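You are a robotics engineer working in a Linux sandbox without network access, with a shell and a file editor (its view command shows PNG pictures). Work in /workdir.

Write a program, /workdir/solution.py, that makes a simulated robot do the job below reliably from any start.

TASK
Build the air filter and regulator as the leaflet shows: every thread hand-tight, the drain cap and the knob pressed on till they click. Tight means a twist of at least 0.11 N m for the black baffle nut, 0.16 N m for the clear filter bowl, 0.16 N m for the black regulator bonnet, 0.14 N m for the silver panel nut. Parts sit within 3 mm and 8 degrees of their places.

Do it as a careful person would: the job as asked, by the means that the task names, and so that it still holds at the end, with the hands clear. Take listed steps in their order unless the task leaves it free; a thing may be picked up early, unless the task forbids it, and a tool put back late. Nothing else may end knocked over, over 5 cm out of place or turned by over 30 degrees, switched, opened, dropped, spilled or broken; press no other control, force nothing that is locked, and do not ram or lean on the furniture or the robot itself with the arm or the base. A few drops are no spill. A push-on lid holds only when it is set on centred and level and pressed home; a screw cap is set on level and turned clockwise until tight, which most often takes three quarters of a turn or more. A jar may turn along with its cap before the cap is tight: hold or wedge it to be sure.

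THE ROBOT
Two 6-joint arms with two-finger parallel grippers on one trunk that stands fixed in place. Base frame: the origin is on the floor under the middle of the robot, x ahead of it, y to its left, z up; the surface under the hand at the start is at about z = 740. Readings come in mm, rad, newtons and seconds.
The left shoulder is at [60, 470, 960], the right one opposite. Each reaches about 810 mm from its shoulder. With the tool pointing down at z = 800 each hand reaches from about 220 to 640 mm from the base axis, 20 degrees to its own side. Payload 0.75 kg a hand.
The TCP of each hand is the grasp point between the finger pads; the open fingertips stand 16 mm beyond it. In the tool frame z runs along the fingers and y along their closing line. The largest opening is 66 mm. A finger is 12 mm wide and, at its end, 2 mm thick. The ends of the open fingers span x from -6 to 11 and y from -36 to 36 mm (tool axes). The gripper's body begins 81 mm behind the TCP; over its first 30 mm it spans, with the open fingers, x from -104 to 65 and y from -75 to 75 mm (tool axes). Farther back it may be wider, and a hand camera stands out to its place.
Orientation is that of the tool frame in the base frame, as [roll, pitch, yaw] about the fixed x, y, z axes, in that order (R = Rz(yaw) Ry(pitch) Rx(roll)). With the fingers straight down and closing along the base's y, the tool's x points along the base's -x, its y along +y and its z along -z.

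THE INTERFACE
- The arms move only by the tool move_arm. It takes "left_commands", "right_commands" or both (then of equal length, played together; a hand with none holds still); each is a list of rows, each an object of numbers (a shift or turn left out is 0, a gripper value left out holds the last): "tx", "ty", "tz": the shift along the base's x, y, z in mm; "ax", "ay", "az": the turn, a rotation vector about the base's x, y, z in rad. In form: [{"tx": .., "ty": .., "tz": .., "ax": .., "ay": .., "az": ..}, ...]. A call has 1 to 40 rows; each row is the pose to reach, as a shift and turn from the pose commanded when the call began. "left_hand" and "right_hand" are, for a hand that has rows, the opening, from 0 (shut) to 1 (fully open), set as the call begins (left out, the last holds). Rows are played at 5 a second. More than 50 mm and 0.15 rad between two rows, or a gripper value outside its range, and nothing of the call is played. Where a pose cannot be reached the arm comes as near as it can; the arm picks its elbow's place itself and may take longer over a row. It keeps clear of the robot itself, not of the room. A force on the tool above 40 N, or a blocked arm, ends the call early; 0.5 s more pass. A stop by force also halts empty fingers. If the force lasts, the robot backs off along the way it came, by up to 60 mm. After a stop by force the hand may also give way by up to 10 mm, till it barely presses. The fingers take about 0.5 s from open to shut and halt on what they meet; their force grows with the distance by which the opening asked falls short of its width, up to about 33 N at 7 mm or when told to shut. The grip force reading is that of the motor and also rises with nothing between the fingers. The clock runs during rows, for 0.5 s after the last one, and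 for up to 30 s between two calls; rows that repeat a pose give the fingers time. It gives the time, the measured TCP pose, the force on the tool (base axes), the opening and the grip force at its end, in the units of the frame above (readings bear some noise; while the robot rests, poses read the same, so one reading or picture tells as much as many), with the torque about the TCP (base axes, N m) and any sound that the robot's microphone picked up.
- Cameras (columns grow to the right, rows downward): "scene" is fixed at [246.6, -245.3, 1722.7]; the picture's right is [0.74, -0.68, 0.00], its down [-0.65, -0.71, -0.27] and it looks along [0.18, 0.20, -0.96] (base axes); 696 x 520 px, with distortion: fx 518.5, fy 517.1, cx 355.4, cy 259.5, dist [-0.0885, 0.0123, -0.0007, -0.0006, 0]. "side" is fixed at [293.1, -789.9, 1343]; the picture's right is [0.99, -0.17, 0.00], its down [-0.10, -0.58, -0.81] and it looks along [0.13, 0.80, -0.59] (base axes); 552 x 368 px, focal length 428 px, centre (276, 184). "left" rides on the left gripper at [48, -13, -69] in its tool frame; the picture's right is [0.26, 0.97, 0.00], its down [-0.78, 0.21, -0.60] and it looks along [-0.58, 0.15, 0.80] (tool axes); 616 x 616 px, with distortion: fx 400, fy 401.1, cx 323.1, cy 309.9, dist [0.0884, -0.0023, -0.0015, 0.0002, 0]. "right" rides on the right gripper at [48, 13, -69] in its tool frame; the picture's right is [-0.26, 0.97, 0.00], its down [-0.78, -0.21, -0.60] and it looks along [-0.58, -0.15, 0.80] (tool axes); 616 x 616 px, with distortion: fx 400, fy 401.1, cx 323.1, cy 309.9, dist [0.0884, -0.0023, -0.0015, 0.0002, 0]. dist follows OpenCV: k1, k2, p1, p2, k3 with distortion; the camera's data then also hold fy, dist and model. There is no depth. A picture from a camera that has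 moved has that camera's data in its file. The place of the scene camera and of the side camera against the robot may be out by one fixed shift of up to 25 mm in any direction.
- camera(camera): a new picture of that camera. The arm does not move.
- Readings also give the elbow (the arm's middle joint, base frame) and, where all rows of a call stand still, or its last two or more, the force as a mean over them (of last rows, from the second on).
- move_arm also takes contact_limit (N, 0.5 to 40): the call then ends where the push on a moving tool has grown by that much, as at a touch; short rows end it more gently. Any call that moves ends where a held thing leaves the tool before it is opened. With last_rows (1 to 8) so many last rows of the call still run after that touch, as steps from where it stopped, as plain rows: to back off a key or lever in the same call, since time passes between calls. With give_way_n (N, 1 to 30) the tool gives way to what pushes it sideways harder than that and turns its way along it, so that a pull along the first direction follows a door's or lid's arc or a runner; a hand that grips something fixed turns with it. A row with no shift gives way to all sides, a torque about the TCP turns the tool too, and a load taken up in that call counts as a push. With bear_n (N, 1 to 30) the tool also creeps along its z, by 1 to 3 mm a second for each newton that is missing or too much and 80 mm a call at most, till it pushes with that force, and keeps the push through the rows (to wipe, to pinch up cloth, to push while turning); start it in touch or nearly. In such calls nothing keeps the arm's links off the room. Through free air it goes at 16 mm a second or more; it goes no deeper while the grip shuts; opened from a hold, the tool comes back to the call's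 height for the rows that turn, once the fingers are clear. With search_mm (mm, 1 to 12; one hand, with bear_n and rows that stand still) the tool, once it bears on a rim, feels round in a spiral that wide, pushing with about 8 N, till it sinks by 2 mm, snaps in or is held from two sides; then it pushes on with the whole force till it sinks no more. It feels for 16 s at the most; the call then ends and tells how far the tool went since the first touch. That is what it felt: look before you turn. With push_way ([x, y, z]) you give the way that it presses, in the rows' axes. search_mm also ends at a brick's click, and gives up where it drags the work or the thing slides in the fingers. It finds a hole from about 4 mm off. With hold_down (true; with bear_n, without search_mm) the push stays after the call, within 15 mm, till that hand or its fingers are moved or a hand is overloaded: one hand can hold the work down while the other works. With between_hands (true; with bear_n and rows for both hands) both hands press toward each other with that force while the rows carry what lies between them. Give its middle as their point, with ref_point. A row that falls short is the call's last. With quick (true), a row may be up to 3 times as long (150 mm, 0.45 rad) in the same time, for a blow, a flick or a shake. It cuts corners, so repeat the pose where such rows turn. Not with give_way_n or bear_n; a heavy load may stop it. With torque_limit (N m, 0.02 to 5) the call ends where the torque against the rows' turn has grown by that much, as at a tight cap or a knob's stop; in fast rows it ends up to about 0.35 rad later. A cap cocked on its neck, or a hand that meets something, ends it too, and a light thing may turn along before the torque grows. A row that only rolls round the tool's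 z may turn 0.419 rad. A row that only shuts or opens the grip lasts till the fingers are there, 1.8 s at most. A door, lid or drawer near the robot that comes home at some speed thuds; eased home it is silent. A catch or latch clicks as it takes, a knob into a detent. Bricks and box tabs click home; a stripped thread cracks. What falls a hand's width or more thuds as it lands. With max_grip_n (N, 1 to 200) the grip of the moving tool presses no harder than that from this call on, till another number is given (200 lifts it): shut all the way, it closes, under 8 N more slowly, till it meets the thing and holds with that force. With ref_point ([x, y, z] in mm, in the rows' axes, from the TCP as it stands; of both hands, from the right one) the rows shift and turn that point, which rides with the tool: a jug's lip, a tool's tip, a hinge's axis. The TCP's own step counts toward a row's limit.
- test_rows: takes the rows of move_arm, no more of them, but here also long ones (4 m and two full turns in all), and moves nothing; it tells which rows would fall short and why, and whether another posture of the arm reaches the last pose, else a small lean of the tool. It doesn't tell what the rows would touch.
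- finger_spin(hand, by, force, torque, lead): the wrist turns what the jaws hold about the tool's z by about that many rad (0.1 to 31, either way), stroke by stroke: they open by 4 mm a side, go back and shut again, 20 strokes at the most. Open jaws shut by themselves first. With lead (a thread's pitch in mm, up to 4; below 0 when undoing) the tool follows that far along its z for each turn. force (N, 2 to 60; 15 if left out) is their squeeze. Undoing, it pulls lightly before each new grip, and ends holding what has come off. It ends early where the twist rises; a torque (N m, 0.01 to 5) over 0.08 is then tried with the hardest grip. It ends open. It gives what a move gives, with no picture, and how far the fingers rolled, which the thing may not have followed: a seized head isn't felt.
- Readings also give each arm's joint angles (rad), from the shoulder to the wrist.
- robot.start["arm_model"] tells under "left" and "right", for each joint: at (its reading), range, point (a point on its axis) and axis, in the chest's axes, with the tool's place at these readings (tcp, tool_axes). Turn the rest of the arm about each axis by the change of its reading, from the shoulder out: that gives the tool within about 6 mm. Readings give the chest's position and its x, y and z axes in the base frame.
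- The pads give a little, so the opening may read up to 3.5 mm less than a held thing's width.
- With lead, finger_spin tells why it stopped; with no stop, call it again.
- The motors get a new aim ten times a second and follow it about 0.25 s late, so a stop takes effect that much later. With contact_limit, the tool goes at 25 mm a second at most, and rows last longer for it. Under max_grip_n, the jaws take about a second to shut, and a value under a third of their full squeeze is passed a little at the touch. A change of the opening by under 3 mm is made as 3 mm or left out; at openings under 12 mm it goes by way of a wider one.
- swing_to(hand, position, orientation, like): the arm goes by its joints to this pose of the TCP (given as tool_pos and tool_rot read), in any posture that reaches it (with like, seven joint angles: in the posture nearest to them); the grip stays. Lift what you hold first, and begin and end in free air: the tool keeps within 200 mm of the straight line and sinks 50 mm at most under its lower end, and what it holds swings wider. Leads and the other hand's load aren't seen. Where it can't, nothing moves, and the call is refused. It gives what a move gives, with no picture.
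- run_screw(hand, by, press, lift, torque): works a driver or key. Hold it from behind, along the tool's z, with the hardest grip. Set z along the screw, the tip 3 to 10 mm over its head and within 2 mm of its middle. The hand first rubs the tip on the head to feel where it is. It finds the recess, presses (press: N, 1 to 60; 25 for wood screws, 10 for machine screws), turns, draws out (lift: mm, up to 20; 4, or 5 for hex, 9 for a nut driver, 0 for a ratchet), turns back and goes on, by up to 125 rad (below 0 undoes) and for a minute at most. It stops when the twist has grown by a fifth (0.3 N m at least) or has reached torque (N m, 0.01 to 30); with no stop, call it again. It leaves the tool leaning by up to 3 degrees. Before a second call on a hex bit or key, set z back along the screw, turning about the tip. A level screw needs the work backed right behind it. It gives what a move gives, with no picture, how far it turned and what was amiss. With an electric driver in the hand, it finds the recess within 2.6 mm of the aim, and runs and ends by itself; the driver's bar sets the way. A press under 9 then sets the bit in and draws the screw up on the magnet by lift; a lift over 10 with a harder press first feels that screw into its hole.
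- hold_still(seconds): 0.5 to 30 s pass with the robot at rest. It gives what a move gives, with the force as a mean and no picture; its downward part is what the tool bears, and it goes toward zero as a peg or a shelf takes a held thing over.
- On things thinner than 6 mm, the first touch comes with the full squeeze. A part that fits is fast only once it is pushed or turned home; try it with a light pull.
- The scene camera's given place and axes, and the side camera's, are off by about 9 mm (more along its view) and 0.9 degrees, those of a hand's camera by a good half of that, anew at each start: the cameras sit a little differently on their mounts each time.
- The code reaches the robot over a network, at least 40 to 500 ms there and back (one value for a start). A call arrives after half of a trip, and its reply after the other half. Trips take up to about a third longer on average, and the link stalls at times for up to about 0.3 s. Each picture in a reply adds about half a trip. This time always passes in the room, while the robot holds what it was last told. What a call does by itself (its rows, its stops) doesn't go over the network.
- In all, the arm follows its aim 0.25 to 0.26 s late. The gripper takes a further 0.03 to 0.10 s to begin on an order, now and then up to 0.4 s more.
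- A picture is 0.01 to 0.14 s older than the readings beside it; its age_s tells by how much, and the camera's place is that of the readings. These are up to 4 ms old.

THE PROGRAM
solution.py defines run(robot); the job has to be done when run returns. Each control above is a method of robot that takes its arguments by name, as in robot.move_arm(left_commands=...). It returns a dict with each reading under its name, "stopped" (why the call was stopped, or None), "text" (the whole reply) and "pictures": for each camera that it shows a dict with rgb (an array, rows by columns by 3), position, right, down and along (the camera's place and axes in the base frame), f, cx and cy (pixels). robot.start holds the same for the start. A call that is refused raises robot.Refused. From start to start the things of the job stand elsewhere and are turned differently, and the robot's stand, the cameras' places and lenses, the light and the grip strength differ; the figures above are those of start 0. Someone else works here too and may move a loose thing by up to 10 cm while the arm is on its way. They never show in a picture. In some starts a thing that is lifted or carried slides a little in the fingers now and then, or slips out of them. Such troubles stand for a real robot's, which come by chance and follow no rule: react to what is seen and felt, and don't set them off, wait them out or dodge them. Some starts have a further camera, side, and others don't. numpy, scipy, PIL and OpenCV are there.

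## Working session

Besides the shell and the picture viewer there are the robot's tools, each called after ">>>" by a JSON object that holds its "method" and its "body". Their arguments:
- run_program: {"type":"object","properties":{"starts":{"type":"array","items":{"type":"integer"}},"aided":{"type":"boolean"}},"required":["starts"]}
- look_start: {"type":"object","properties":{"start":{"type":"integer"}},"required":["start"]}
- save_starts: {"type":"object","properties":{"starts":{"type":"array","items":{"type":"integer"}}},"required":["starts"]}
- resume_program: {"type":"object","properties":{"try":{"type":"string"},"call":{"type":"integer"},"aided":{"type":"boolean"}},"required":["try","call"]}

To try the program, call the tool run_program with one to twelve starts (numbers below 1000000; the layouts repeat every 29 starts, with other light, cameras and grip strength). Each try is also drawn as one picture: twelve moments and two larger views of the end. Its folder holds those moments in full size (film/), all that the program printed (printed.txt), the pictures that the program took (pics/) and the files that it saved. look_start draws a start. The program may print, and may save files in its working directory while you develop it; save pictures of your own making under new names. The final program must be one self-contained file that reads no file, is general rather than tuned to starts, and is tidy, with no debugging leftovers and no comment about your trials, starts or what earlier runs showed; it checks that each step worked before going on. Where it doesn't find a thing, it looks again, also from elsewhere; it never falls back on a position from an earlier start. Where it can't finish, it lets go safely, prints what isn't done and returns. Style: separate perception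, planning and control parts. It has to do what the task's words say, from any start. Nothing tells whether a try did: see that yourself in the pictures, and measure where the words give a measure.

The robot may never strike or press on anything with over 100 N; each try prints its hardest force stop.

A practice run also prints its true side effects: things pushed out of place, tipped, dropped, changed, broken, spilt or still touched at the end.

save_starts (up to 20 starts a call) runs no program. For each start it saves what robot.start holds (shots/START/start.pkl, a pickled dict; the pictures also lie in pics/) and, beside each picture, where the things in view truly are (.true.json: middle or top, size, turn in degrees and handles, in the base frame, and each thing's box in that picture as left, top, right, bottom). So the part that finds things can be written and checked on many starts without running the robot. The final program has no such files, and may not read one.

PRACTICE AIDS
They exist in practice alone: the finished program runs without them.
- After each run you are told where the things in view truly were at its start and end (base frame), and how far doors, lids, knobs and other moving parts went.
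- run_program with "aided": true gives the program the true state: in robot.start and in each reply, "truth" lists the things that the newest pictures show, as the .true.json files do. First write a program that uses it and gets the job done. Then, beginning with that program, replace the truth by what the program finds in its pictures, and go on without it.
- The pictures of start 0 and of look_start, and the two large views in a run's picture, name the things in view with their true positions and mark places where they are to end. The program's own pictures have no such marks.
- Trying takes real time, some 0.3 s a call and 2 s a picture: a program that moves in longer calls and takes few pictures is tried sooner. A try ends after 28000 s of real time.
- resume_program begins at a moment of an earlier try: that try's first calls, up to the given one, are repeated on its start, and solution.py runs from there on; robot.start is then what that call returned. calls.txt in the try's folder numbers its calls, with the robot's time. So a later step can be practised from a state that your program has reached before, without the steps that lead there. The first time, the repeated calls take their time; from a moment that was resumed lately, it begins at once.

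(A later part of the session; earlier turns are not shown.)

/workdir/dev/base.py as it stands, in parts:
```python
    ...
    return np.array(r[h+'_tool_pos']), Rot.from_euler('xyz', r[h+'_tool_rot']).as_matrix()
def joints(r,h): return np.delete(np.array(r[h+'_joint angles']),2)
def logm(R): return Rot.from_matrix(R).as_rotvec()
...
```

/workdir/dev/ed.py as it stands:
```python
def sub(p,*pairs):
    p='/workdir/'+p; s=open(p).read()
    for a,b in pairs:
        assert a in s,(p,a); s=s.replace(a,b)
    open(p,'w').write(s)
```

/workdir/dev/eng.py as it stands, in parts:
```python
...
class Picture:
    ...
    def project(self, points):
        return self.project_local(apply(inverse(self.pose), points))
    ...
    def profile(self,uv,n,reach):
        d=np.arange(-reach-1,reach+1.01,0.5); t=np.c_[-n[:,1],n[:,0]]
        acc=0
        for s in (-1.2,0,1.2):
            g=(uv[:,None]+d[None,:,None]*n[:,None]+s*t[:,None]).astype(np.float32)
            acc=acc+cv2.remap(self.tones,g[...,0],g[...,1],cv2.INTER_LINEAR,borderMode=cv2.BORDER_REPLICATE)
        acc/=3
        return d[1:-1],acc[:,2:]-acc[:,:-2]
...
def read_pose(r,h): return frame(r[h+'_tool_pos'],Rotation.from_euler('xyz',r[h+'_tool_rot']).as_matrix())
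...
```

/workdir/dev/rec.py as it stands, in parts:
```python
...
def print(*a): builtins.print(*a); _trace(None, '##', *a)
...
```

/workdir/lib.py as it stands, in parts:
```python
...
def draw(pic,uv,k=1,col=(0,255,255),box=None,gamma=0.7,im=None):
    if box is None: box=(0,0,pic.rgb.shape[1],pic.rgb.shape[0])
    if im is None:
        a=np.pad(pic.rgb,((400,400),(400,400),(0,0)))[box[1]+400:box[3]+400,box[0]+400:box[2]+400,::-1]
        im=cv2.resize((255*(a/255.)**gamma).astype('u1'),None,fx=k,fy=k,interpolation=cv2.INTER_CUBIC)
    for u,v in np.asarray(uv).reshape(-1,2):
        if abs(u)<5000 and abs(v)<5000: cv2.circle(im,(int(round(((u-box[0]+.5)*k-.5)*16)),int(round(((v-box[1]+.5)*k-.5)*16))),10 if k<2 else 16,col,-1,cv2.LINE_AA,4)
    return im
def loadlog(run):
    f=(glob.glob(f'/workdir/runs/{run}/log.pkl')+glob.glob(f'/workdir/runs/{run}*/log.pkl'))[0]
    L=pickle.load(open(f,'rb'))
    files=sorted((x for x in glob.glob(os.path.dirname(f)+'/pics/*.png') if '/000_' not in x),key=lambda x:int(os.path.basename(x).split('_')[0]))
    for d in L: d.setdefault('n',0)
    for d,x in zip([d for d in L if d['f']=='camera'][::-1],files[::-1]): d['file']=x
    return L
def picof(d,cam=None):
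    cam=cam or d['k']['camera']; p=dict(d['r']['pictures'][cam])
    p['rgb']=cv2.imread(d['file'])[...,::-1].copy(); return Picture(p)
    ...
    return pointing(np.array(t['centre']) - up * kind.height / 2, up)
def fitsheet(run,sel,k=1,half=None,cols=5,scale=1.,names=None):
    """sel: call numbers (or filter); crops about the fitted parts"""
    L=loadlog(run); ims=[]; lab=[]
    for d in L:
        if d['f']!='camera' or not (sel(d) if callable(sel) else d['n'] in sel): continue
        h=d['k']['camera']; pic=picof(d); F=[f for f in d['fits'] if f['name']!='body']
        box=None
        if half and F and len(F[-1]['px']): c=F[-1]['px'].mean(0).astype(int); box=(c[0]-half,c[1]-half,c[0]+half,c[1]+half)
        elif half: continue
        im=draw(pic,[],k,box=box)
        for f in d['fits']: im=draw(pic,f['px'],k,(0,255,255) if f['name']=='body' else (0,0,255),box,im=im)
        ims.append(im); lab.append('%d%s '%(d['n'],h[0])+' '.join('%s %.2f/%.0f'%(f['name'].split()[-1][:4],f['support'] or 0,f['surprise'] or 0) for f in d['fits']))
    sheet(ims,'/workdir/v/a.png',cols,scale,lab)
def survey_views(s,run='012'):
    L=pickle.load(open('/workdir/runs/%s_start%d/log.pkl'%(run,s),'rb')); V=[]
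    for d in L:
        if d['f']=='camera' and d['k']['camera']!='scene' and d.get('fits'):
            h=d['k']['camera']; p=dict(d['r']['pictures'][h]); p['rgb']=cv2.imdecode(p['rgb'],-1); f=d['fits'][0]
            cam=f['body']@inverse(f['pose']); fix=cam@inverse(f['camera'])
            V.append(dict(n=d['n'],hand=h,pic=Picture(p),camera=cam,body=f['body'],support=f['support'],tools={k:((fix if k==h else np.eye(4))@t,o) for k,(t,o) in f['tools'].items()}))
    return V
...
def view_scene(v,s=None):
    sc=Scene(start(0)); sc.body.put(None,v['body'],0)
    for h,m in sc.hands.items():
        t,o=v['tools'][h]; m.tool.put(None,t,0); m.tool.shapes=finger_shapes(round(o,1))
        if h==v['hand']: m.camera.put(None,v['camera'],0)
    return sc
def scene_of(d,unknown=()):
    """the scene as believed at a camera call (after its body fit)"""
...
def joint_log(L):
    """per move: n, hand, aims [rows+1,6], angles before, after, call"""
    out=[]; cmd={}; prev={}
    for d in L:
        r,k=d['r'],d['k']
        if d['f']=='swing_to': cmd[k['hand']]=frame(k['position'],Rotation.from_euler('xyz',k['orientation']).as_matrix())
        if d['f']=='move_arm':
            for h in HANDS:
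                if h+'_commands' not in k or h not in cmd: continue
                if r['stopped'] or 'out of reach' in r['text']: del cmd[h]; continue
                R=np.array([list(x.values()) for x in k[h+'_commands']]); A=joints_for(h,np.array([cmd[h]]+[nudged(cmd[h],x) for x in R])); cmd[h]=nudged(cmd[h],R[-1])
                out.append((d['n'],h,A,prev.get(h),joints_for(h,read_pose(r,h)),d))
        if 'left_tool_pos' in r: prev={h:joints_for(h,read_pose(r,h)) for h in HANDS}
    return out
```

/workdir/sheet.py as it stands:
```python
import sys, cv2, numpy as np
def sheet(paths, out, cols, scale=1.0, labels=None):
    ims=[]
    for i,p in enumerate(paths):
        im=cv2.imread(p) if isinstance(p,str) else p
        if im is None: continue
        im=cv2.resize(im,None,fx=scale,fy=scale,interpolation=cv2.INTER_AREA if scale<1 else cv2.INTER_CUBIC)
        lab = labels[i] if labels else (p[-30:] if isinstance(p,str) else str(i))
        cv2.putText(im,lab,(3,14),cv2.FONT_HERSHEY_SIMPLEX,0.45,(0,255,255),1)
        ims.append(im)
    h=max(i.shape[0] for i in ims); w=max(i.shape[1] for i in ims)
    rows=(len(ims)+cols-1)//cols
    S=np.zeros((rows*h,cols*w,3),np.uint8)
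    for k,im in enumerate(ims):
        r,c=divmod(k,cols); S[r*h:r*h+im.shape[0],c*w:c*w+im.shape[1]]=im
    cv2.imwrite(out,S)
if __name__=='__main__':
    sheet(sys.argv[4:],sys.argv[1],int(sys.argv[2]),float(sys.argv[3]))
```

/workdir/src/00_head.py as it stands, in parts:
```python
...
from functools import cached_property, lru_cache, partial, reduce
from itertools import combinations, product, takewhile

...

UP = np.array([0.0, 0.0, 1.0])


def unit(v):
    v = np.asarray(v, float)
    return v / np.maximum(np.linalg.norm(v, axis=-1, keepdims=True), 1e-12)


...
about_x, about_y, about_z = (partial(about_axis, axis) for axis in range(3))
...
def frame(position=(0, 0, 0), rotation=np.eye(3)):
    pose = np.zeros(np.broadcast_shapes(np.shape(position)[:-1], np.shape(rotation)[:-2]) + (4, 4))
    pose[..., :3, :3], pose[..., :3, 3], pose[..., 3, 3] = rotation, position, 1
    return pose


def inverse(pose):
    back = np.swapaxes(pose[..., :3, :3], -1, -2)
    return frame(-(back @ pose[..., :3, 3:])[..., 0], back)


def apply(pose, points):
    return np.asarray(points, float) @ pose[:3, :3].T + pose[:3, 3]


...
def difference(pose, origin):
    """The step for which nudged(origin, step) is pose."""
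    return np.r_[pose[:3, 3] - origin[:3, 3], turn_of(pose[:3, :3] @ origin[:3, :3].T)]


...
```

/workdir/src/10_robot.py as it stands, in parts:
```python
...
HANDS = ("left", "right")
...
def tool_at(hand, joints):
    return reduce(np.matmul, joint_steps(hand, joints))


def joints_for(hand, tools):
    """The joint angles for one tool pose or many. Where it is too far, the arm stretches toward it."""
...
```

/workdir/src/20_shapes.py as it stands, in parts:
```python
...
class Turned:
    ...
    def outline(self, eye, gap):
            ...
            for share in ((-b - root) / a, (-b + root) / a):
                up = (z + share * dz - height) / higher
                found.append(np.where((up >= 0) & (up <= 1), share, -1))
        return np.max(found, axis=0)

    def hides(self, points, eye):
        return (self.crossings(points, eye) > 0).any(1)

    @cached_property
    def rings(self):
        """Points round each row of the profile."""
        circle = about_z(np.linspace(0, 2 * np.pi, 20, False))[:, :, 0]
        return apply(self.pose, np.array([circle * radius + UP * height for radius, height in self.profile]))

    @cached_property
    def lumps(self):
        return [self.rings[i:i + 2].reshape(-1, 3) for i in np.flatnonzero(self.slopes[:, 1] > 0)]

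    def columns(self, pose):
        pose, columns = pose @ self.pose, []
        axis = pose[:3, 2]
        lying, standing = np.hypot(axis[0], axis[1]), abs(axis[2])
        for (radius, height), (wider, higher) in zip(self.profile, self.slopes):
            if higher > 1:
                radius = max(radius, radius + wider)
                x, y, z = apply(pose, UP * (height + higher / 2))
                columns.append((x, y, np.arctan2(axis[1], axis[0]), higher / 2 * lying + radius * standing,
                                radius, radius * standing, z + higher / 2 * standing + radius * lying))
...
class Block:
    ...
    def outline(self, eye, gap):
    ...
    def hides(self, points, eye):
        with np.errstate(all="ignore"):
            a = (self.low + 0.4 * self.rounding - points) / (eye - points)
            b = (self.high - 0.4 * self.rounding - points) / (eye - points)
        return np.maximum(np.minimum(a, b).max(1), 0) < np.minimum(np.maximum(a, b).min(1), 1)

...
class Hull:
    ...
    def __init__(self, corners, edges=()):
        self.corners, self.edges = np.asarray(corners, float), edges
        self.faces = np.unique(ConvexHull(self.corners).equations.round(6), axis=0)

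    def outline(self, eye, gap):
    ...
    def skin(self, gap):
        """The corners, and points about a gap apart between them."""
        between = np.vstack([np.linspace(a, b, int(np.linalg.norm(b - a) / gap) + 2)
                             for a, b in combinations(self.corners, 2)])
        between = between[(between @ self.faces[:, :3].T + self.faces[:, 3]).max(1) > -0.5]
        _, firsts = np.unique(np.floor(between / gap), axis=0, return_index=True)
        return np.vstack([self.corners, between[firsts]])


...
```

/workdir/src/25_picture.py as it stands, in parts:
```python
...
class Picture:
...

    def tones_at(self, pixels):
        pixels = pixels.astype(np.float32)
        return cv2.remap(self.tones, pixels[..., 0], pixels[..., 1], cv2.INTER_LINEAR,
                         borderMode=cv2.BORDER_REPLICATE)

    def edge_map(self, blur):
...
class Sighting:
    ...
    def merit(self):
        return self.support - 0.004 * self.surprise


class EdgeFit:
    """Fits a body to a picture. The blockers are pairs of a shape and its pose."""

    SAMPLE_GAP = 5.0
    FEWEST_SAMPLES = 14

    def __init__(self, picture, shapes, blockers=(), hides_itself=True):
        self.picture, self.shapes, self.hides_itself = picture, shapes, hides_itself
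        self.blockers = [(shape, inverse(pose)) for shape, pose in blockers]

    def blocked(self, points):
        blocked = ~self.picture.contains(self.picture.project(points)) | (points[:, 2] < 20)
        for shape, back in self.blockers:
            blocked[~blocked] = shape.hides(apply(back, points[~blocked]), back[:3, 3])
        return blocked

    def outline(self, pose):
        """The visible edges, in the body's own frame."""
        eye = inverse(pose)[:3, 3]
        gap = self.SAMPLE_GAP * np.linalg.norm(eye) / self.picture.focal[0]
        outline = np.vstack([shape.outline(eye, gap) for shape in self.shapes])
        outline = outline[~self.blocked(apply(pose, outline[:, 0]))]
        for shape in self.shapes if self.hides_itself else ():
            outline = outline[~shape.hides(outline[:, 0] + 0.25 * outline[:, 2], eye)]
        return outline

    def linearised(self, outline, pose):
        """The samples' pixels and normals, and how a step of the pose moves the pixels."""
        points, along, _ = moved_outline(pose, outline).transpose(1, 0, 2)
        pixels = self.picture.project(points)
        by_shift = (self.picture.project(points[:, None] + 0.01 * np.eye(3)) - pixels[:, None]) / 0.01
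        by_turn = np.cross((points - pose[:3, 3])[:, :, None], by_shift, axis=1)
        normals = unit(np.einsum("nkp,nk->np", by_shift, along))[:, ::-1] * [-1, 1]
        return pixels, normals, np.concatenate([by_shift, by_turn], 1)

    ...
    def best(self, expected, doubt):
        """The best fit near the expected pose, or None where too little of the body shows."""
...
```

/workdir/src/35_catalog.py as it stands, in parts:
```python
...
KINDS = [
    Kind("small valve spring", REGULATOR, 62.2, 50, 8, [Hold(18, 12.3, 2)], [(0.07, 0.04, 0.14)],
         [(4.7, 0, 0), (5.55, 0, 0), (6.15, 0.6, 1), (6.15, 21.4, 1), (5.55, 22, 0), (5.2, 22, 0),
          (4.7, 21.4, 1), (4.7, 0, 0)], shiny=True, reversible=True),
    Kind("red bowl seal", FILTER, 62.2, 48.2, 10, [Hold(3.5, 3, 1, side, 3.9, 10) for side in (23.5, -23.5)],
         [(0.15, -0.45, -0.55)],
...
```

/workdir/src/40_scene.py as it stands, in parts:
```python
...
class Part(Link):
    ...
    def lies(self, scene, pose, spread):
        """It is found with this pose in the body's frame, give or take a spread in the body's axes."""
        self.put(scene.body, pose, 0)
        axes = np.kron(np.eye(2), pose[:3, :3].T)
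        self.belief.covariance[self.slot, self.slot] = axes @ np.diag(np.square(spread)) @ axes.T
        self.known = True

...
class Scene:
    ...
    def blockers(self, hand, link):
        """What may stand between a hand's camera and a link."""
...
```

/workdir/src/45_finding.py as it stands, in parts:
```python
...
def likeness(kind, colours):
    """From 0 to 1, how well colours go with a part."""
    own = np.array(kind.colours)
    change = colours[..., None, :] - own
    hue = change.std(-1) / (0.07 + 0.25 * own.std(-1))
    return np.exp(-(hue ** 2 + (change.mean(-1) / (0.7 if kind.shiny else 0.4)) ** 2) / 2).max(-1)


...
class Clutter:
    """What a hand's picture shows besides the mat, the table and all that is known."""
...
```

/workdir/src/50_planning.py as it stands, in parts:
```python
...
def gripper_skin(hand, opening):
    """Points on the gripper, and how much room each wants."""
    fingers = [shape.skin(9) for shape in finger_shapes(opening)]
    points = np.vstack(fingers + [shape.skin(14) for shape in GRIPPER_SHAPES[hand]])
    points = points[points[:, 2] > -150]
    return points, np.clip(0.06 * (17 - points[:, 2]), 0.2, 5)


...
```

```bash
cd /workdir && python3 - <<'EOF'
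exec(open('lib.py').read())
np.set_printoptions(precision=1,formatter={'float':lambda x:'%5.1f'%x})
L=loadlog('038'); h='right'
E=np.array([1000*(np.delete(d['r'][h+'_joint angles'],2)-joints_for(h,read_pose(d['r'],h))) for d in L[1:]])
print(E.mean(0),E.std(0))
q0=np.array([0.761,0.80,0.944,-0.051,0.819,0.07]); C=[]
for s in range(7):
    Q=np.array([np.delete(L[14*s+2+i]['r'][h+'_joint angles'],2)-(q0-.003*i) for i in range(0,13)])*1000
    if s in (1,2,5): print(Q.T)
    D=np.array([difference(read_pose(L[14*s+2+i]['r'],h),tool_at(h,q0-.003*i+np.array([2.6,54,9,3,6.5,1])/1000))*np.repeat([1,1000],3) for i in range(1,13)])
    print(s,D.mean(0),D.std(0)); C.append(D-D.mean(0))
C=np.array(C); print(np.round(np.corrcoef(C.reshape(-1,6).T),1)); print('auto',(C[:,1:]*C[:,:-1]).mean((0,1))/(C**2).mean((0,1)))
EOF
```

```text
[ -0.1   0.3  -0.7  -0.0   1.0  -0.7] [  0.6   0.8   1.5   1.2   1.4   1.2]
0 [  0.0   0.3   0.1  -0.5  -0.1  -0.6] [  0.5   0.5   1.3   3.5   2.8   1.0]
[[  2.0   1.0   4.0   0.0   3.0   3.0   2.0   2.0   1.0   1.0   0.0   3.0   1.0]
 [ 55.0  56.0  58.0  50.0  55.0  53.0  54.0  55.0  51.0  53.0  52.0  55.0  55.0]
 [  7.0   5.0   6.0  11.0   3.0   8.0  11.0   9.0  12.0  15.0  15.0  11.0   8.0]
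 [  7.0   5.0   1.0   6.0   2.0   5.0   6.0   9.0   7.0  10.0   8.0   4.0   7.0]
 [ 15.0  15.0  13.0   0.0  12.0   9.0   7.0  10.0   3.0   6.0   2.0   6.0   9.0]
 [ -2.0  -4.0  -1.0  -2.0  -0.0  -1.0  -1.0  -2.0  -2.0  -3.0  -3.0  -2.0  -3.0]]
1 [ -0.1  -0.4  -0.3  -0.2   2.0   0.3] [  0.5   0.4   1.3   3.6   3.1   1.1]
[[  3.0   3.0   2.0   4.0   1.0   3.0   2.0   5.0   5.0   3.0   2.0   2.0   3.0]
 [ 53.0  56.0  59.0  59.0  58.0  60.0  59.0  55.0  58.0  54.0  57.0  55.0  55.0]
 [  9.0   5.0  -3.0   0.0   0.0   3.0   4.0   7.0   3.0   6.0   8.0   9.0  10.0]
 [  4.0  -2.0   1.0   2.0   0.0   1.0  -1.0  -5.0  -2.0  -1.0   2.0   4.0   3.0]
 [ 15.0  11.0  14.0  10.0  12.0  15.0  12.0   8.0  11.0   9.0  12.0   8.0   4.0]
 [  3.0   3.0   1.0   4.0   1.0   3.0   4.0   7.0   5.0   4.0   2.0   3.0   4.0]]
2 [  0.3  -0.0  -0.5  -1.8   0.7  -1.2] [  0.4   0.5   1.0   2.5   2.3   0.9]
3 [ -0.4   0.2  -0.3   1.0   0.5  -0.8] [  0.4   0.4   0.9   2.7   3.2   1.7]
4 [ -0.0  -0.1  -0.4  -0.2  -0.9   1.6] [  0.5   0.3   1.0   3.4   2.6   1.7]
[[  3.0   3.0   4.0   2.0   1.0   1.0   2.0   0.0   1.0   4.0   2.0   2.0   1.0]
 [ 55.0  55.0  52.0  55.0  50.0  48.0  49.0  48.0  51.0  51.0  52.0  55.0  56.0]
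 [ 11.0  10.0  13.0   6.0   9.0  12.0  15.0  18.0  17.0  18.0  15.0   9.0   8.0]
 [  0.0   2.0   3.0   4.0   5.0   7.0   4.0   9.0   2.0   1.0   4.0   9.0  12.0]
 [ 14.0   6.0   9.0  12.0   8.0   1.0   2.0   1.0   1.0   2.0   5.0   8.0   9.0]
 [  9.0  -2.0  -3.0  -3.0  -2.0  -3.0  -3.0  -7.0  -6.0  -1.0  -3.0  -6.0  -8.0]]
5 [ -0.3  -0.3   0.1   0.5  -0.0   2.8] [  0.4   0.4   1.3   3.4   2.8   1.0]
6 [  0.1   0.2  -0.2  -0.7   0.0  -2.1] [  0.5   0.6   1.4   3.5   2.5   0.9]
[[  1.0   0.2   0.7   0.6  -0.6  -0.2]
 [  0.2   1.0   0.6   0.4  -0.5   0.2]
 [  0.7   0.6   1.0   0.7  -0.8  -0.1]
 [  0.6   0.4   0.7   1.0  -0.5  -0.4]
 [ -0.6  -0.5  -0.8  -0.5   1.0  -0.2]
 [ -0.2   0.2  -0.1  -0.4  -0.2   1.0]]
auto [ -0.1   0.2   0.2   0.2   0.0   0.3]
```

```bash
cd /workdir && python3 - <<'EOF'
exec(open('lib.py').read())
L=loadlog('037_start6')
for h in HANDS:
    mount=None; R=[]; last=None
    for d in L:
        r=d['r']
        if d['f']=='camera' and d['k']['camera']==h:
            p=r['pictures'][h]; C=frame(p['position'],Rotation.from_matrix(np.array([p['right'],p['down'],p['along']]).T).as_matrix())
            R.append((read_pose(last,h),tool_at(h,np.delete(last[h+'_joint angles'],2)),C))
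        if h+'_tool_pos' in r: last=r
    R=np.array(R)
    for a,b,name in((0,1,'pose-joints'),(0,2,'pose-cam'),(1,2,'joints-cam')):
        M=inverse(R[:,a])@R[:,b]; m=M[len(M)//2]
        D=np.array([difference(x@inverse(m),y)*np.repeat([1,1000],3) for x,y in zip(R[:,b],R[:,a])])
        D=np.array([difference(x@inverse(m),np.eye(4))*np.repeat([1,1000],3) for x in M])
        print(h,name,len(D),D.std(0),1.48*np.median(np.abs(D-np.median(D,0)),0))
print([k for k in L[5]['r']])
EOF
```

```text
left pose-joints 200 [0.31 0.3  0.31 0.85 1.08 0.88] [0.28 0.29 0.34 0.81 1.04 0.74]
left pose-cam 200 [0.16 0.15 0.16 0.83 0.71 0.52] [0.11 0.15 0.15 0.82 0.67 0.43]
left joints-cam 200 [0.3  0.29 0.31 0.73 0.9  0.8 ] [0.25 0.27 0.32 0.65 0.89 0.84]
right pose-joints 246 [0.33 0.36 0.34 0.92 1.09 1.01] [0.29 0.41 0.33 0.86 1.22 1.05]
right pose-cam 246 [0.16 0.16 0.15 0.75 0.69 0.56] [0.15 0.18 0.15 0.77 0.76 0.63]
right joints-cam 246 [0.34 0.37 0.34 0.68 1.01 0.95] [0.33 0.44 0.34 0.66 1.13 1.01]
['stopped', 'text', 'taken', 'truth', 'pictures']
```

```bash
cd /workdir && python3 - <<'EOF'
exec(open('lib.py').read())
L=loadlog('037_start6')
for h in HANDS:
    Q=np.array([q for n,hh,A,q0,q,d in joint_log(L) if hh==h])*1000
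    Q2=np.array([np.delete(d['r'][h+'_joint angles'],2) for n,hh,A,q0,q,d in joint_log(L) if hh==h])*1000
    P=np.arange(1.05,4,.00005)
    for j in (0,1,5):
        for X in (Q,Q2):
            S=np.abs(np.exp(2j*np.pi*X[:,j][None]/P[:,None]).mean(1)); print(h,j,len(X),P[S.argmax()].round(4),S.max().round(2),end=' | ')
        print()
EOF
```

```text
left 0 448 1.3377 0.13 | left 0 448 2.3421 0.52 | 
left 1 448 1.2957 0.13 | left 1 448 2.342 0.51 | 
left 5 448 1.196 0.14 | left 5 448 2.3418 0.54 | 
right 0 454 3.3859 0.12 | right 0 454 2.3422 0.52 | 
right 1 454 1.1999 0.16 | right 1 454 2.3418 0.56 | 
right 5 454 1.9154 0.13 | right 5 454 2.3416 0.52 | 
```

```bash
cd /workdir && python3 - <<'EOF'
exec(open('dev/ed.py').read())
s=open('lib.py').read(); a=s.index('def fitsheet'); b=s.index('def survey_views')
s=s[:a]+'''def fitsheet(run,sel,k=1,half=None,cols=5,scale=1.,L=None,dots=True):
    """sel: call numbers (or filter); crops about the fitted parts"""
    L=L or loadlog(run); ims=[]; lab=[]; last={}
    for d in L:
        if d['f']!='camera': continue
        last[d['k']['camera']]=d; d['own']=[]
        for f in d['fits']:
            h=min(HANDS,key=lambda h:np.linalg.norm(f['tools'][h][0][:3,3]-f['camera'][:3,3])); last[h]['own'].append(f)
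    for d in L:
        if d['f']!='camera' or not (sel(d) if callable(sel) else d['n'] in sel): continue
        h=d['k']['camera']; pic=picof(d); F=[f for f in d['own'] if f['name'] not in('body','mat')]; box=None
        if half and F: c=pic.project(F[-1]['pose'][:3,3] if not len(F[-1]['px']) else np.r_[0,0,1.]).astype(int) if not len(F[-1]['px']) else F[-1]['px'].mean(0).astype(int); box=(c[0]-half,c[1]-half,c[0]+half,c[1]+half)
        elif half: continue
        im=draw(pic,[],k,box=box)
        for f in d['own'] if dots else (): im=draw(pic,f['px'],k,(0,255,255) if f['name'] in('body','mat') else (0,0,255),box,im=im)
        ims.append(im); lab.append('%d%s '%(d['n'],h[0])+' '.join('%s %.2f/%.0f'%(f['name'].split()[-1][:4],f['support'] or 0,f['surprise'] or 0) for f in d['own']))
    sheet(ims,'/workdir/v/a.png',cols,scale,lab)
'''+s[b:]
open('lib.py','w').write(s)
EOF
python3 - <<'EOF'
exec(open('lib.py').read())
L=loadlog('037_start6')
fitsheet(None,(93,94,131,132,199,200),k=3,half=80,cols=3,scale=.9,L=L)
B=[(d['n'],t['centre'],t['yaw']) for d in L for t in d['r'].get('truth',[]) if 'body' in t['name']]
print([b for a,b in zip([(0,0,0)]+B,B) if a[1:]!=b[1:]])
EOF
```

```text
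[]
```

View /workdir/v/a.png

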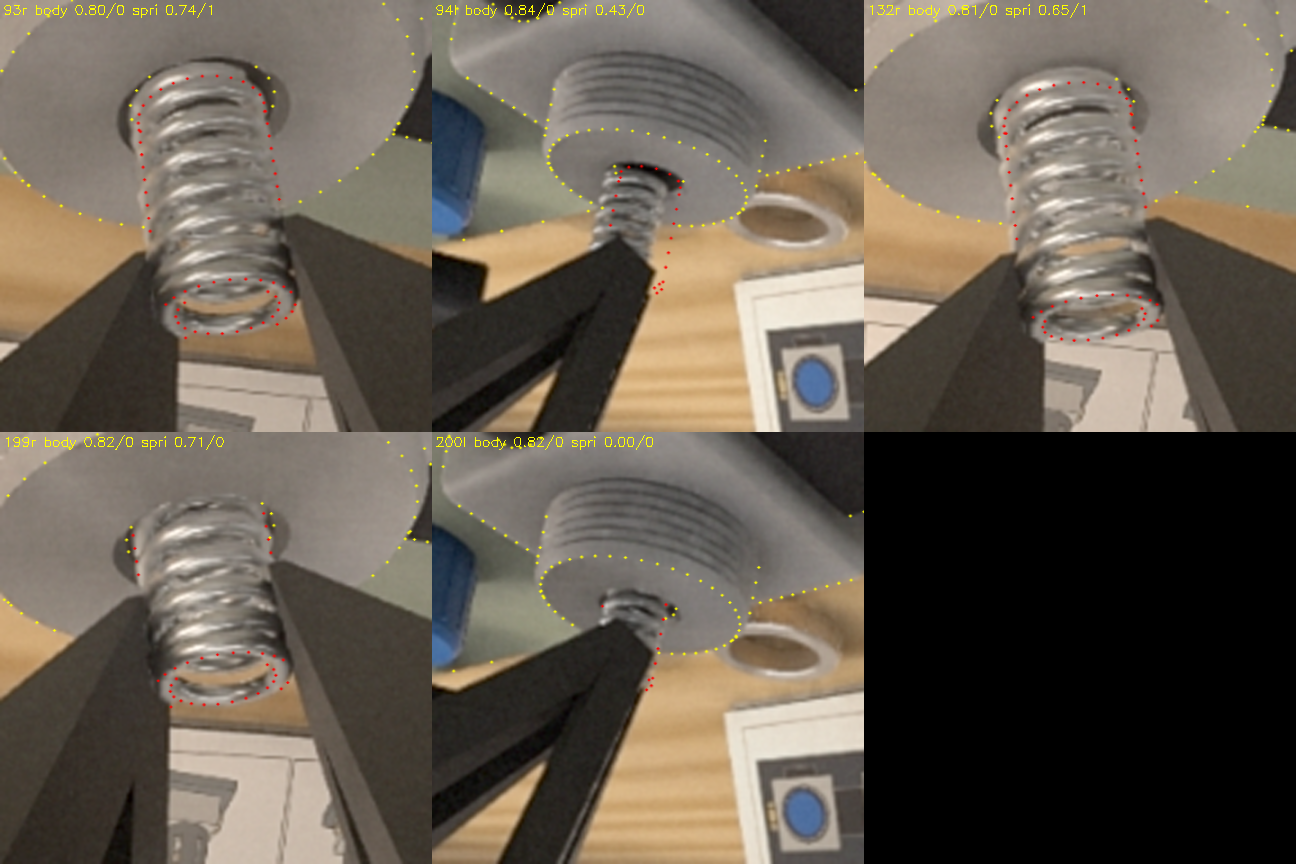

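```bash
cd /workdir && cat > dev/spr.py <<'EOF'
exec(open('lib.py').read())
ims=[];lab=[]
for s in (6,0,3,20):
    L=loadlog('037_start%d'%s); kind=KINDS[0]; c=0
    for a,d in zip(L,L[1:]):
        if d['f']!='camera' or a['f']!='camera' or d['k']['camera']!='left' or d['n']>200: continue
        F=[f for f in d['fits'] if f['name']==kind.name]
        if len(F)<2 or F[-1]['tools']['right'][1]>14: continue
        f=F[-1]; T=f['parts'][0].astype(float); z=(inverse(f['body'])@T)[2,3]
        c+=1
        if c>(8 if s==6 else 4): continue
        sc=view_scene(dict(hand='left',camera=f['camera'],body=f['body'],tools=f['tools'])); pic=picof(d)
        for i,(p,P) in enumerate(zip(sc.parts,f['parts'])):
            if P is not None: p.lies(sc,inverse(f['body'])@P.astype(float),np.ones(6)*.01)
        back=inverse(f['camera']); ray=back[:3,:3]@unit(T[:3,3]-F[0]['camera'][:3,3])
        doubt=np.diag(np.square([.6,.6,.6,.02,.02,.02])); doubt[:3,:3]+=2.5**2*np.outer(ray,ray)
        E=EdgeFit(pic,[kind.shape],sc.blockers('left',sc.parts[0])); g=E.best(back@T,doubt)
        if g is None: continue
        px=pic.project(apply(g.pose,E.outline(g.pose)[:,0])); u=px.mean(0).astype(int); box=(u[0]-40,u[1]-40,u[0]+40,u[1]+40)
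        ims.append(draw(pic,px,4,(0,0,255),box)); lab.append('%d:%d z%d s%.2f n%d d%.1f (was %.2f)'%(s,d['n'],z,g.support,g.samples,difference(g.pose,back@T)[:3]@ray,f['support'] or 0))
sheet(ims,'v/a.png',5,.95,lab)
EOF
python3 - < dev/spr.py
```

```text
(no output)
```

View /workdir/v/a.png

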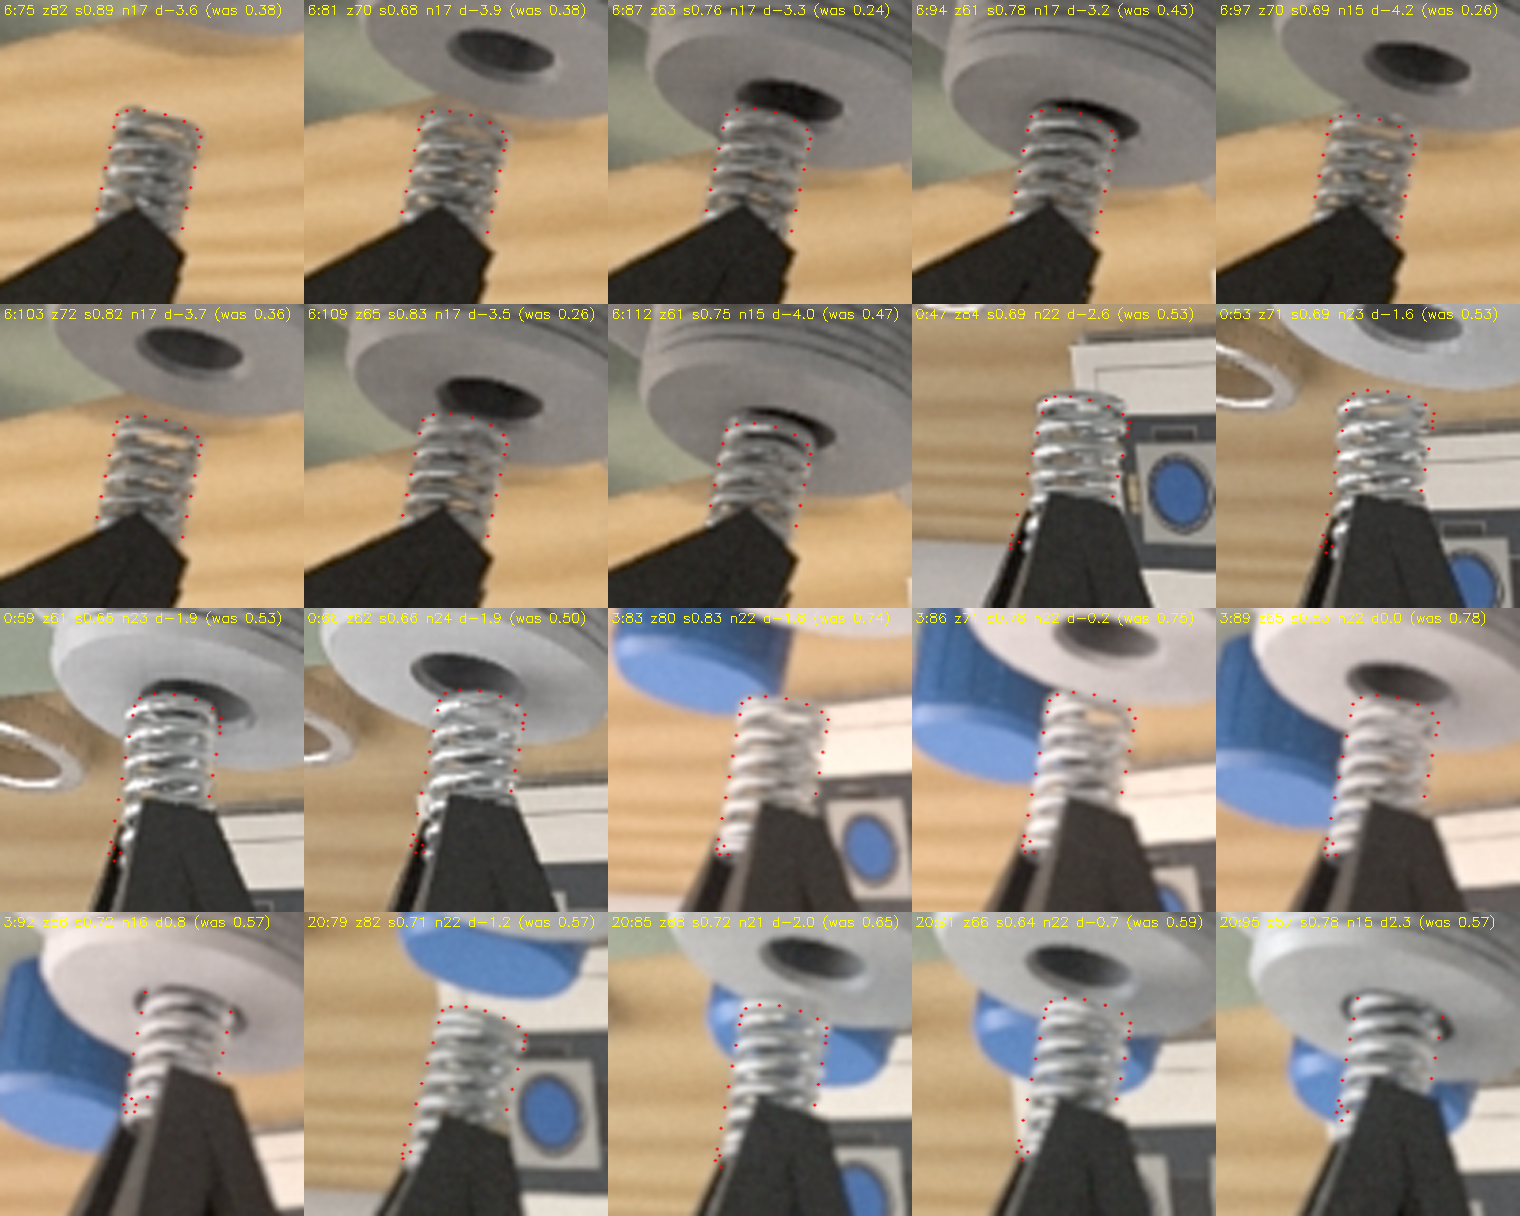

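```bash
cd /workdir
python3 - <<'EOF'
exec(open('lib.py').read())
np.set_printoptions(precision=1)
L=loadlog('037_start6')
for d in L[586:624]:
    r=d['r']
    if d['f']=='move_arm': T=read_pose(r,'left'); print(d['n'],apply(T,[2.3,0,17]),int(np.degrees(np.arctan2(T[1,2],T[0,2]))),r['left_grip_width'],r['left_ft_force'],end=' | ' if d['n']%2 else '\n')
print()
for s,n in((0,116),(3,129)):
    L=loadlog('037_start%d'%s); r=L[n]['r']
    print([l for l in r['text'].split('\n') if 'row' in l][0][:330])
    for h in HANDS: T=read_pose(r,h); print(h,T[:3,3],'z',T[:3,2],'x',T[:3,0],'wrist',T[:3,3]-200*T[:3,2],r[h+'_elbow'])
EOF
ls runs/037_start3/film
```

```text
586 [543.3  83.7 874.2] -9 36.3 [12.3, -12.5, -3.0]
587 [543.2  83.2 873.3] -30 36.3 [13.2, -10.8, -2.9] | 588 [545.7  80.2 875.6] -51 36.3 [-12.2, 7.8, 0.0]
589 [545.6  83.5 878. ] 30 36.3 [4.6, -6.0, 3.2] | 590 [545.9  86.1 877.7] 31 21.8 [-16.7, 20.3, 0.0]
591 [545.7  84.4 877.2] -9 21.8 [13.5, -13.2, -1.3] | 592 [543.9  81.8 876.2] -51 22.1 [-16.1, 11.5, 2.5]
593 [541.5  81.  876.6] -93 22.1 [-18.4, 9.4, 0.5] | 594 [541.5  81.  876.5] -93 35.9 [0.3, 0.7, 0.3]
595 [545.2  83.7 877. ] 30 35.9 [-14.5, 18.9, -2.0] | 596 [545.   85.7 876.8] 31 21.2 [2.9, -4.5, 6.5]
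597 [544.7  85.  875.8] -9 21.2 [11.8, -11.8, -1.4] | 598 [543.3  83.3 875.2] -51 21.2 [-16.3, 13.3, 2.5]
599 [542.6  82.8 875.4] -93 21.2 [-17.3, 10.2, 1.1] | 600 [542.5  82.8 875.4] -93 36.1 [-0.6, 0.0, 0.5]
601 [544.7  84.3 877.2] 30 36.1 [-13.0, 15.7, -1.7] | 603 [544.6  85.4 877.1] 31 21.8 [-15.7, 20.0, -1.0] | 604 [544.3  84.8 876.2] -9 21.8 [7.8, -8.8, 0.1]
605 [543.6  83.8 875.1] -51 21.8 [-21.2, 16.4, 3.8] | 606 [543.1  83.3 875.7] -93 21.8 [-20.4, 13.4, 2.1]
607 [543.   83.4 875.6] -94 35.7 [0.4, -0.5, 0.5] | 608 [544.4  83.8 876.7] 30 35.7 [-14.8, 18.5, -0.9]
609 [544.   84.9 876.4] 30 21.0 [-13.4, 16.7, 0.5] | 610 [543.8  85.3 875.4] -8 21.0 [9.1, -9.7, -1.1]
611 [543.1  84.5 874.5] -51 21.0 [-17.1, 14.3, 1.8] | 612 [543.2  84.6 875. ] -93 21.0 [-18.5, 11.9, 1.0]
613 [543.2  84.6 875. ] -93 35.9 [0.7, 0.0, -0.4] | 614 [544.6  84.1 876.9] 31 35.9 [-13.9, 18.4, -1.4]
616 [542.9  83.9 876.9] 31 21.0 [-0.2, -4.0, 5.9]
617 [542.8  85.5 875.9] -9 21.0 [3.3, -5.3, 0.4] | 618 [543.2  85.7 875. ] -51 21.0 [-22.4, 16.5, 3.9]
619 [544.2  85.6 875.7] -93 21.0 [-18.9, 13.2, 2.3] | 620 [544.1  85.6 875.6] -93 35.9 [-0.4, -0.3, 0.4]
621 [544.6  83.8 877.1] 30 35.9 [-14.8, 18.9, -0.6] | 622 [539.9  78.4 880.4] 29 0.0 [5.3, -6.5, 2.5]
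623 [539.9  78.4 880.4] 29 10.1 [6.5, -8.3, 1.2] | 
stopped in row 16 (left hand): the force on the tool passed its limit at 56 N (the readings are from after the stop) (hand on the other arm); the commanded pose is now the measured one
left [419.9 100.5 924.5] z [ 0.7 -0.4 -0.7] x [-0.6  0.3 -0.8] wrist [ 288.1  175.9 1054.7] [142.0, 365.1, 1234.9]
right [488.8  -8.  843.2] z [ 0.8  0.1 -0.6] x [-0.6 -0.1 -0.8] wrist [334.8 -34.9 968. ] [198.2, -252.0, 1124.1]
right hand out of reach, approached as far as the arm can: row 4 (row 4: the arm would meet the other arm; short by 8.0 mm and 0.017 rad)
left [394.5  29.7 881.8] z [ 0.6 -0.4 -0.7] x [-0.5  0.5 -0.7] wrist [ 278.9  119.5 1018.1] [156.1, 316.9, 1206.9]
right [485.2 -86.2 844.3] z [ 0.5 -0.3 -0.8] x [ 0.8 -0.2  0.6] wrist [ 379.   -21.5 1000.9] [216.1, -250.9, 1104.8]
00_0s.png
01_18s.png
02_33s.png
03_77s.png
04_106s.png
05_128s.png
06_156s.png
07_196s.png
08_248s.png
09_295s.png
10_335s.png
11_388s.png
```

```bash
cd /workdir && cp -r src src_037 && python3 - <<'EOF'
exec(open('dev/ed.py').read())
sub('src/00_head.py',("from itertools import combinations, product, takewhile","from itertools import product, takewhile"))
sub('src/20_shapes.py',('''        self.faces = np.unique(ConvexHull(self.corners).equations.round(6), axis=0)
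''','''        hull = ConvexHull(self.corners)
        self.triangles, self.faces = self.corners[hull.simplices], np.unique(hull.equations.round(6), axis=0)
'''),('''        """The corners, and points about a gap apart between them."""
        between = np.vstack([np.linspace(a, b, int(np.linalg.norm(b - a) / gap) + 2)
                             for a, b in combinations(self.corners, 2)])
        between = between[(between @ self.faces[:, :3].T + self.faces[:, 3]).max(1) > -0.5]
''','''        """The corners, and points about a gap apart on the edges and faces."""
        shares = np.array(sorted(((a, b, 24 - a - b) for a in range(25) for b in range(25 - a)), key=min)) / 24
        between = np.einsum("sc,tcp->stp", shares, self.triangles).reshape(-1, 3)
'''),('''    @cached_property
    def lumps(self):
        return [self.rings[i:i + 2]''','''    @cached_property
    def surface(self):
        """Points spread evenly just above the surface."""
        areas = np.r_[0, np.cumsum(np.linalg.norm(self.slopes, axis=1) * (self.profile[:-1] + self.profile[1:])[:, 0])]
        share, band = np.modf(np.interp((np.arange(400) + 0.5) / 400 * areas[-1], areas, range(len(areas))))
        band = band.astype(int)
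        radius, height = (self.profile[band] + share[:, None] * self.slopes[band] + 0.05 * self.normals[band]).T
        return apply(self.pose, about_z(GOLDEN_ANGLE * np.arange(400))[:, :, 0] * radius[:, None] + np.outer(height, UP))

    @cached_property
    def lumps(self):
        return [self.rings[i:i + 2]'''))
sub('src/00_head.py',('''UP = np.array([0.0, 0.0, 1.0])
''','''UP = np.array([0.0, 0.0, 1.0])
GOLDEN_ANGLE = np.pi * (3 - np.sqrt(5))
'''))
sub('src/25_picture.py',('''        return self.support - 0.004 * self.surprise

''','''        return self.support - 0.004 * self.surprise

    def blurred(self, doubt):
        """The sighting with a doubt of its own, for what the fit may get wrong as a whole."""
        kept = np.linalg.inv(np.eye(6) + self.information @ doubt)
        return replace(self, information=kept @ self.information, pull=kept @ self.pull)

'''),('''    def tones_at(self, pixels):
        pixels = pixels.astype(np.float32)
        return cv2.remap(self.tones, pixels[..., 0], pixels[..., 1], cv2.INTER_LINEAR,
                         borderMode=cv2.BORDER_REPLICATE)
''','''    @cached_property
    def colours(self):
        """Logarithms of red, green and blue."""
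        return np.log(cv2.GaussianBlur(self.rgb.astype(np.float32), (0, 0), 0.8) + 6)

    def tones_at(self, pixels):
        pixels = pixels.astype(np.float32)
        return cv2.remap(self.tones, pixels[..., 0], pixels[..., 1], cv2.INTER_LINEAR,
                         borderMode=cv2.BORDER_REPLICATE)
'''),('''    SAMPLE_GAP = 5.0
    FEWEST_SAMPLES = 14

    def __init__(self, picture, shapes, blockers=(), hides_itself=True):
        self.picture, self.shapes, self.hides_itself = picture, shapes, hides_itself
''','''    FEWEST_SAMPLES = 14

    def __init__(self, picture, shapes, blockers=(), hides_itself=True, sample_gap=5.0):
        self.picture, self.shapes, self.hides_itself, self.sample_gap = picture, shapes, hides_itself, sample_gap
'''),("self.SAMPLE_GAP","self.sample_gap"),('''    def linearised(self, outline, pose):''','''    def colours(self, pose):
        """Colours of the visible surface of a turned body."""
        shape, = self.shapes
        points = apply(pose, shape.surface[~shape.hides(shape.surface, inverse(pose)[:3, 3])])
        columns, rows = np.rint(self.picture.project(points[~self.blocked(points)])).astype(int).T
        return self.picture.colours[rows, columns]

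    def linearised(self, outline, pose):'''))
EOF
python3 - <<'EOF'
exec(open('lib.py').read())
print(len(gripper_skin('left',20)[0]))
for s in (6,0,3,20):
    L=loadlog('037_start%d'%s); M={h:[] for h in HANDS}
    for d in L[:62]:
        if d['f']=='camera' and d['k']['camera']!='scene' and d['n']>13 and len(d['fits'])==1:
            h=d['k']['camera']; pic=picof(d); c=Clutter(scene_of(d),h,pic); M[h].append(np.median((pic.colours-c.colour)[c.open],0))
    print(s,{h:(np.mean(M[h],0).round(2).tolist(),np.std(M[h],0).round(2).tolist(),len(M[h])) for h in HANDS})
    M={h:np.median(M[h],0) for h in HANDS}; last={}; R={}
    for d in L:
        if d['f']!='camera': continue
        last[d['k']['camera']]=d
        for f in d['fits']:
            if f['name']=='body' or not f['support'] or d['n']>1000: continue
            h=min(HANDS,key=lambda h:np.linalg.norm(f['tools'][h][0][:3,3]-f['camera'][:3,3])); i=[k.name for k in KINDS].index(f['name'])
            T=inverse(f['body'])@f['camera']@f['pose']
            if np.hypot(*(T[:3,3]-KINDS[i].axis)[:2])>10 or abs(T[2,3]-KINDS[i].seat)>12: continue
            sc=view_scene(dict(hand=h,camera=f['camera'],body=f['body'],tools=f['tools']))
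            for p,P in zip(sc.parts,f['parts']):
                if P is not None: p.lies(sc,inverse(f['body'])@P.astype(float),np.ones(6)*.01)
            C=EdgeFit(picof(last[h]),[KINDS[i].shape],sc.blockers(h,sc.parts[i])).colours(f['pose'])-M[h]
            R.setdefault(f['name'],[]).append('%d:%d/%d'%(d['n'],100*f['support'],100*(likeness(KINDS[i],C)>.2).mean()))
    for k,v in R.items(): print('  ',k[-8:],' '.join(v[-14:]))
EOF
```

```text
725
6 {'left': ([4.559999942779541, 4.570000171661377, 4.400000095367432], [0.10000000149011612, 0.10000000149011612, 0.09000000357627869], 8), 'right': ([4.960000038146973, 4.920000076293945, 4.679999828338623], [0.10999999940395355, 0.10999999940395355, 0.10000000149011612], 11)}
   e spring 150:66/94 150:47/71 200:70/86 203:68/88 208:78/94 208:71/100 270:74/100 270:65/100 315:69/100 315:73/98 318:68/100 318:70/97 324:69/98 324:68/96
   owl seal 250:80/14 250:78/81 254:74/90 256:76/90 264:78/84
   s poppet 324:76/58 331:82/47 331:68/94 336:77/88 336:73/93 402:73/86 402:76/90 407:73/82 407:78/91 412:74/69 412:79/92 513:87/100
   irl vane 378:68/71 378:81/79 383:78/82 383:77/69
   lve seat 419:86/78 419:85/57 424:83/90 424:80/84
    element 487:82/82 487:79/73 492:84/96 492:83/75
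   iaphragm 777:79/84 777:80/87 797:71/68 797:77/69 803:70/67 803:77/68 809:70/72 809:76/73 819:66/67 819:76/76 825:70/73 825:76/68 831:68/64 831:79/74
   ffle nut 637:73/83 641:57/83 665:57/77 678:60/80 691:63/83 700:59/77 709:65/81 719:62/81 729:64/82 739:63/82 749:61/80 759:60/78 765:66/82 770:62/83
   n spring 816:64/65 816:49/50 838:63/65 838:52/54 843:61/53 843:60/81 865:53/73 865:46/55 871:54/71 871:49/54 877:62/80 877:42/51
   g button 877:75/80 877:76/80 883:91/79 883:86/93 888:85/86 888:85/93
   r bonnet 960:38/5 960:30/11 960:35/14
0 {'left': ([4.820000171661377, 4.860000133514404, 4.710000038146973], [0.0, 0.0, 0.0], 2), 'right': ([4.760000228881836, 4.829999923706055, 4.670000076293945], [0.07999999821186066, 0.07999999821186066, 0.07999999821186066], 6)}
   e spring 133:82/100 133:60/100 147:86/100 147:75/100 161:81/100 161:76/100 175:83/100 175:79/100 189:83/100 189:75/100 203:79/100 203:71/100 217:78/100 217:67/100
3 {'left': ([4.980000019073486, 4.949999809265137, 4.769999980926514], [0.019999999552965164, 0.019999999552965164, 0.019999999552965164], 5), 'right': ([5.019999980926514, 5.019999980926514, 4.849999904632568], [0.07999999821186066, 0.09000000357627869, 0.10000000149011612], 14)}
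   e spring 92:69/100 92:57/97 95:66/100 100:75/100 100:60/100
20 {'left': ([4.860000133514404, 4.889999866485596, 4.71999979019165], [0.07000000029802322, 0.07000000029802322, 0.07999999821186066], 6), 'right': ([4.829999923706055, 4.889999866485596, 4.71999979019165], [0.07999999821186066, 0.07999999821186066, 0.07999999821186066], 14)}
   e spring 133:63/98 133:71/100 163:72/100 163:73/100 190:74/100 190:71/100 217:73/100 217:67/100 245:70/100 245:75/100 272:75/100 272:76/100 299:73/100 299:71/100
   owl seal 251:57/74 255:53/76 257:51/75 265:43/46 278:72/91 278:56/72 282:53/74 284:44/72 292:42/42 305:71/82 305:48/63 309:39/65 311:37/57 322:41/43
```

```bash
cd /workdir && python3 - <<'EOF'
exec(open('lib.py').read())
I=[]
for s,sel in ((20,(138,139,277,278)),(6,(249,250)),(0,(139,140))):
    fitsheet('037_start%d'%s,sel,k=2,half=100,cols=4,scale=1); I.append(cv2.imread('v/a.png'))
print([i.shape for i in I])
cv2.imwrite('v/a.png',np.vstack([I[0][:,:1600],np.hstack([I[1][:,:800],I[2][:,:800]])]))
EOF
```

```text
[(400, 1600, 3), (400, 1600, 3), (400, 1600, 3)]
```

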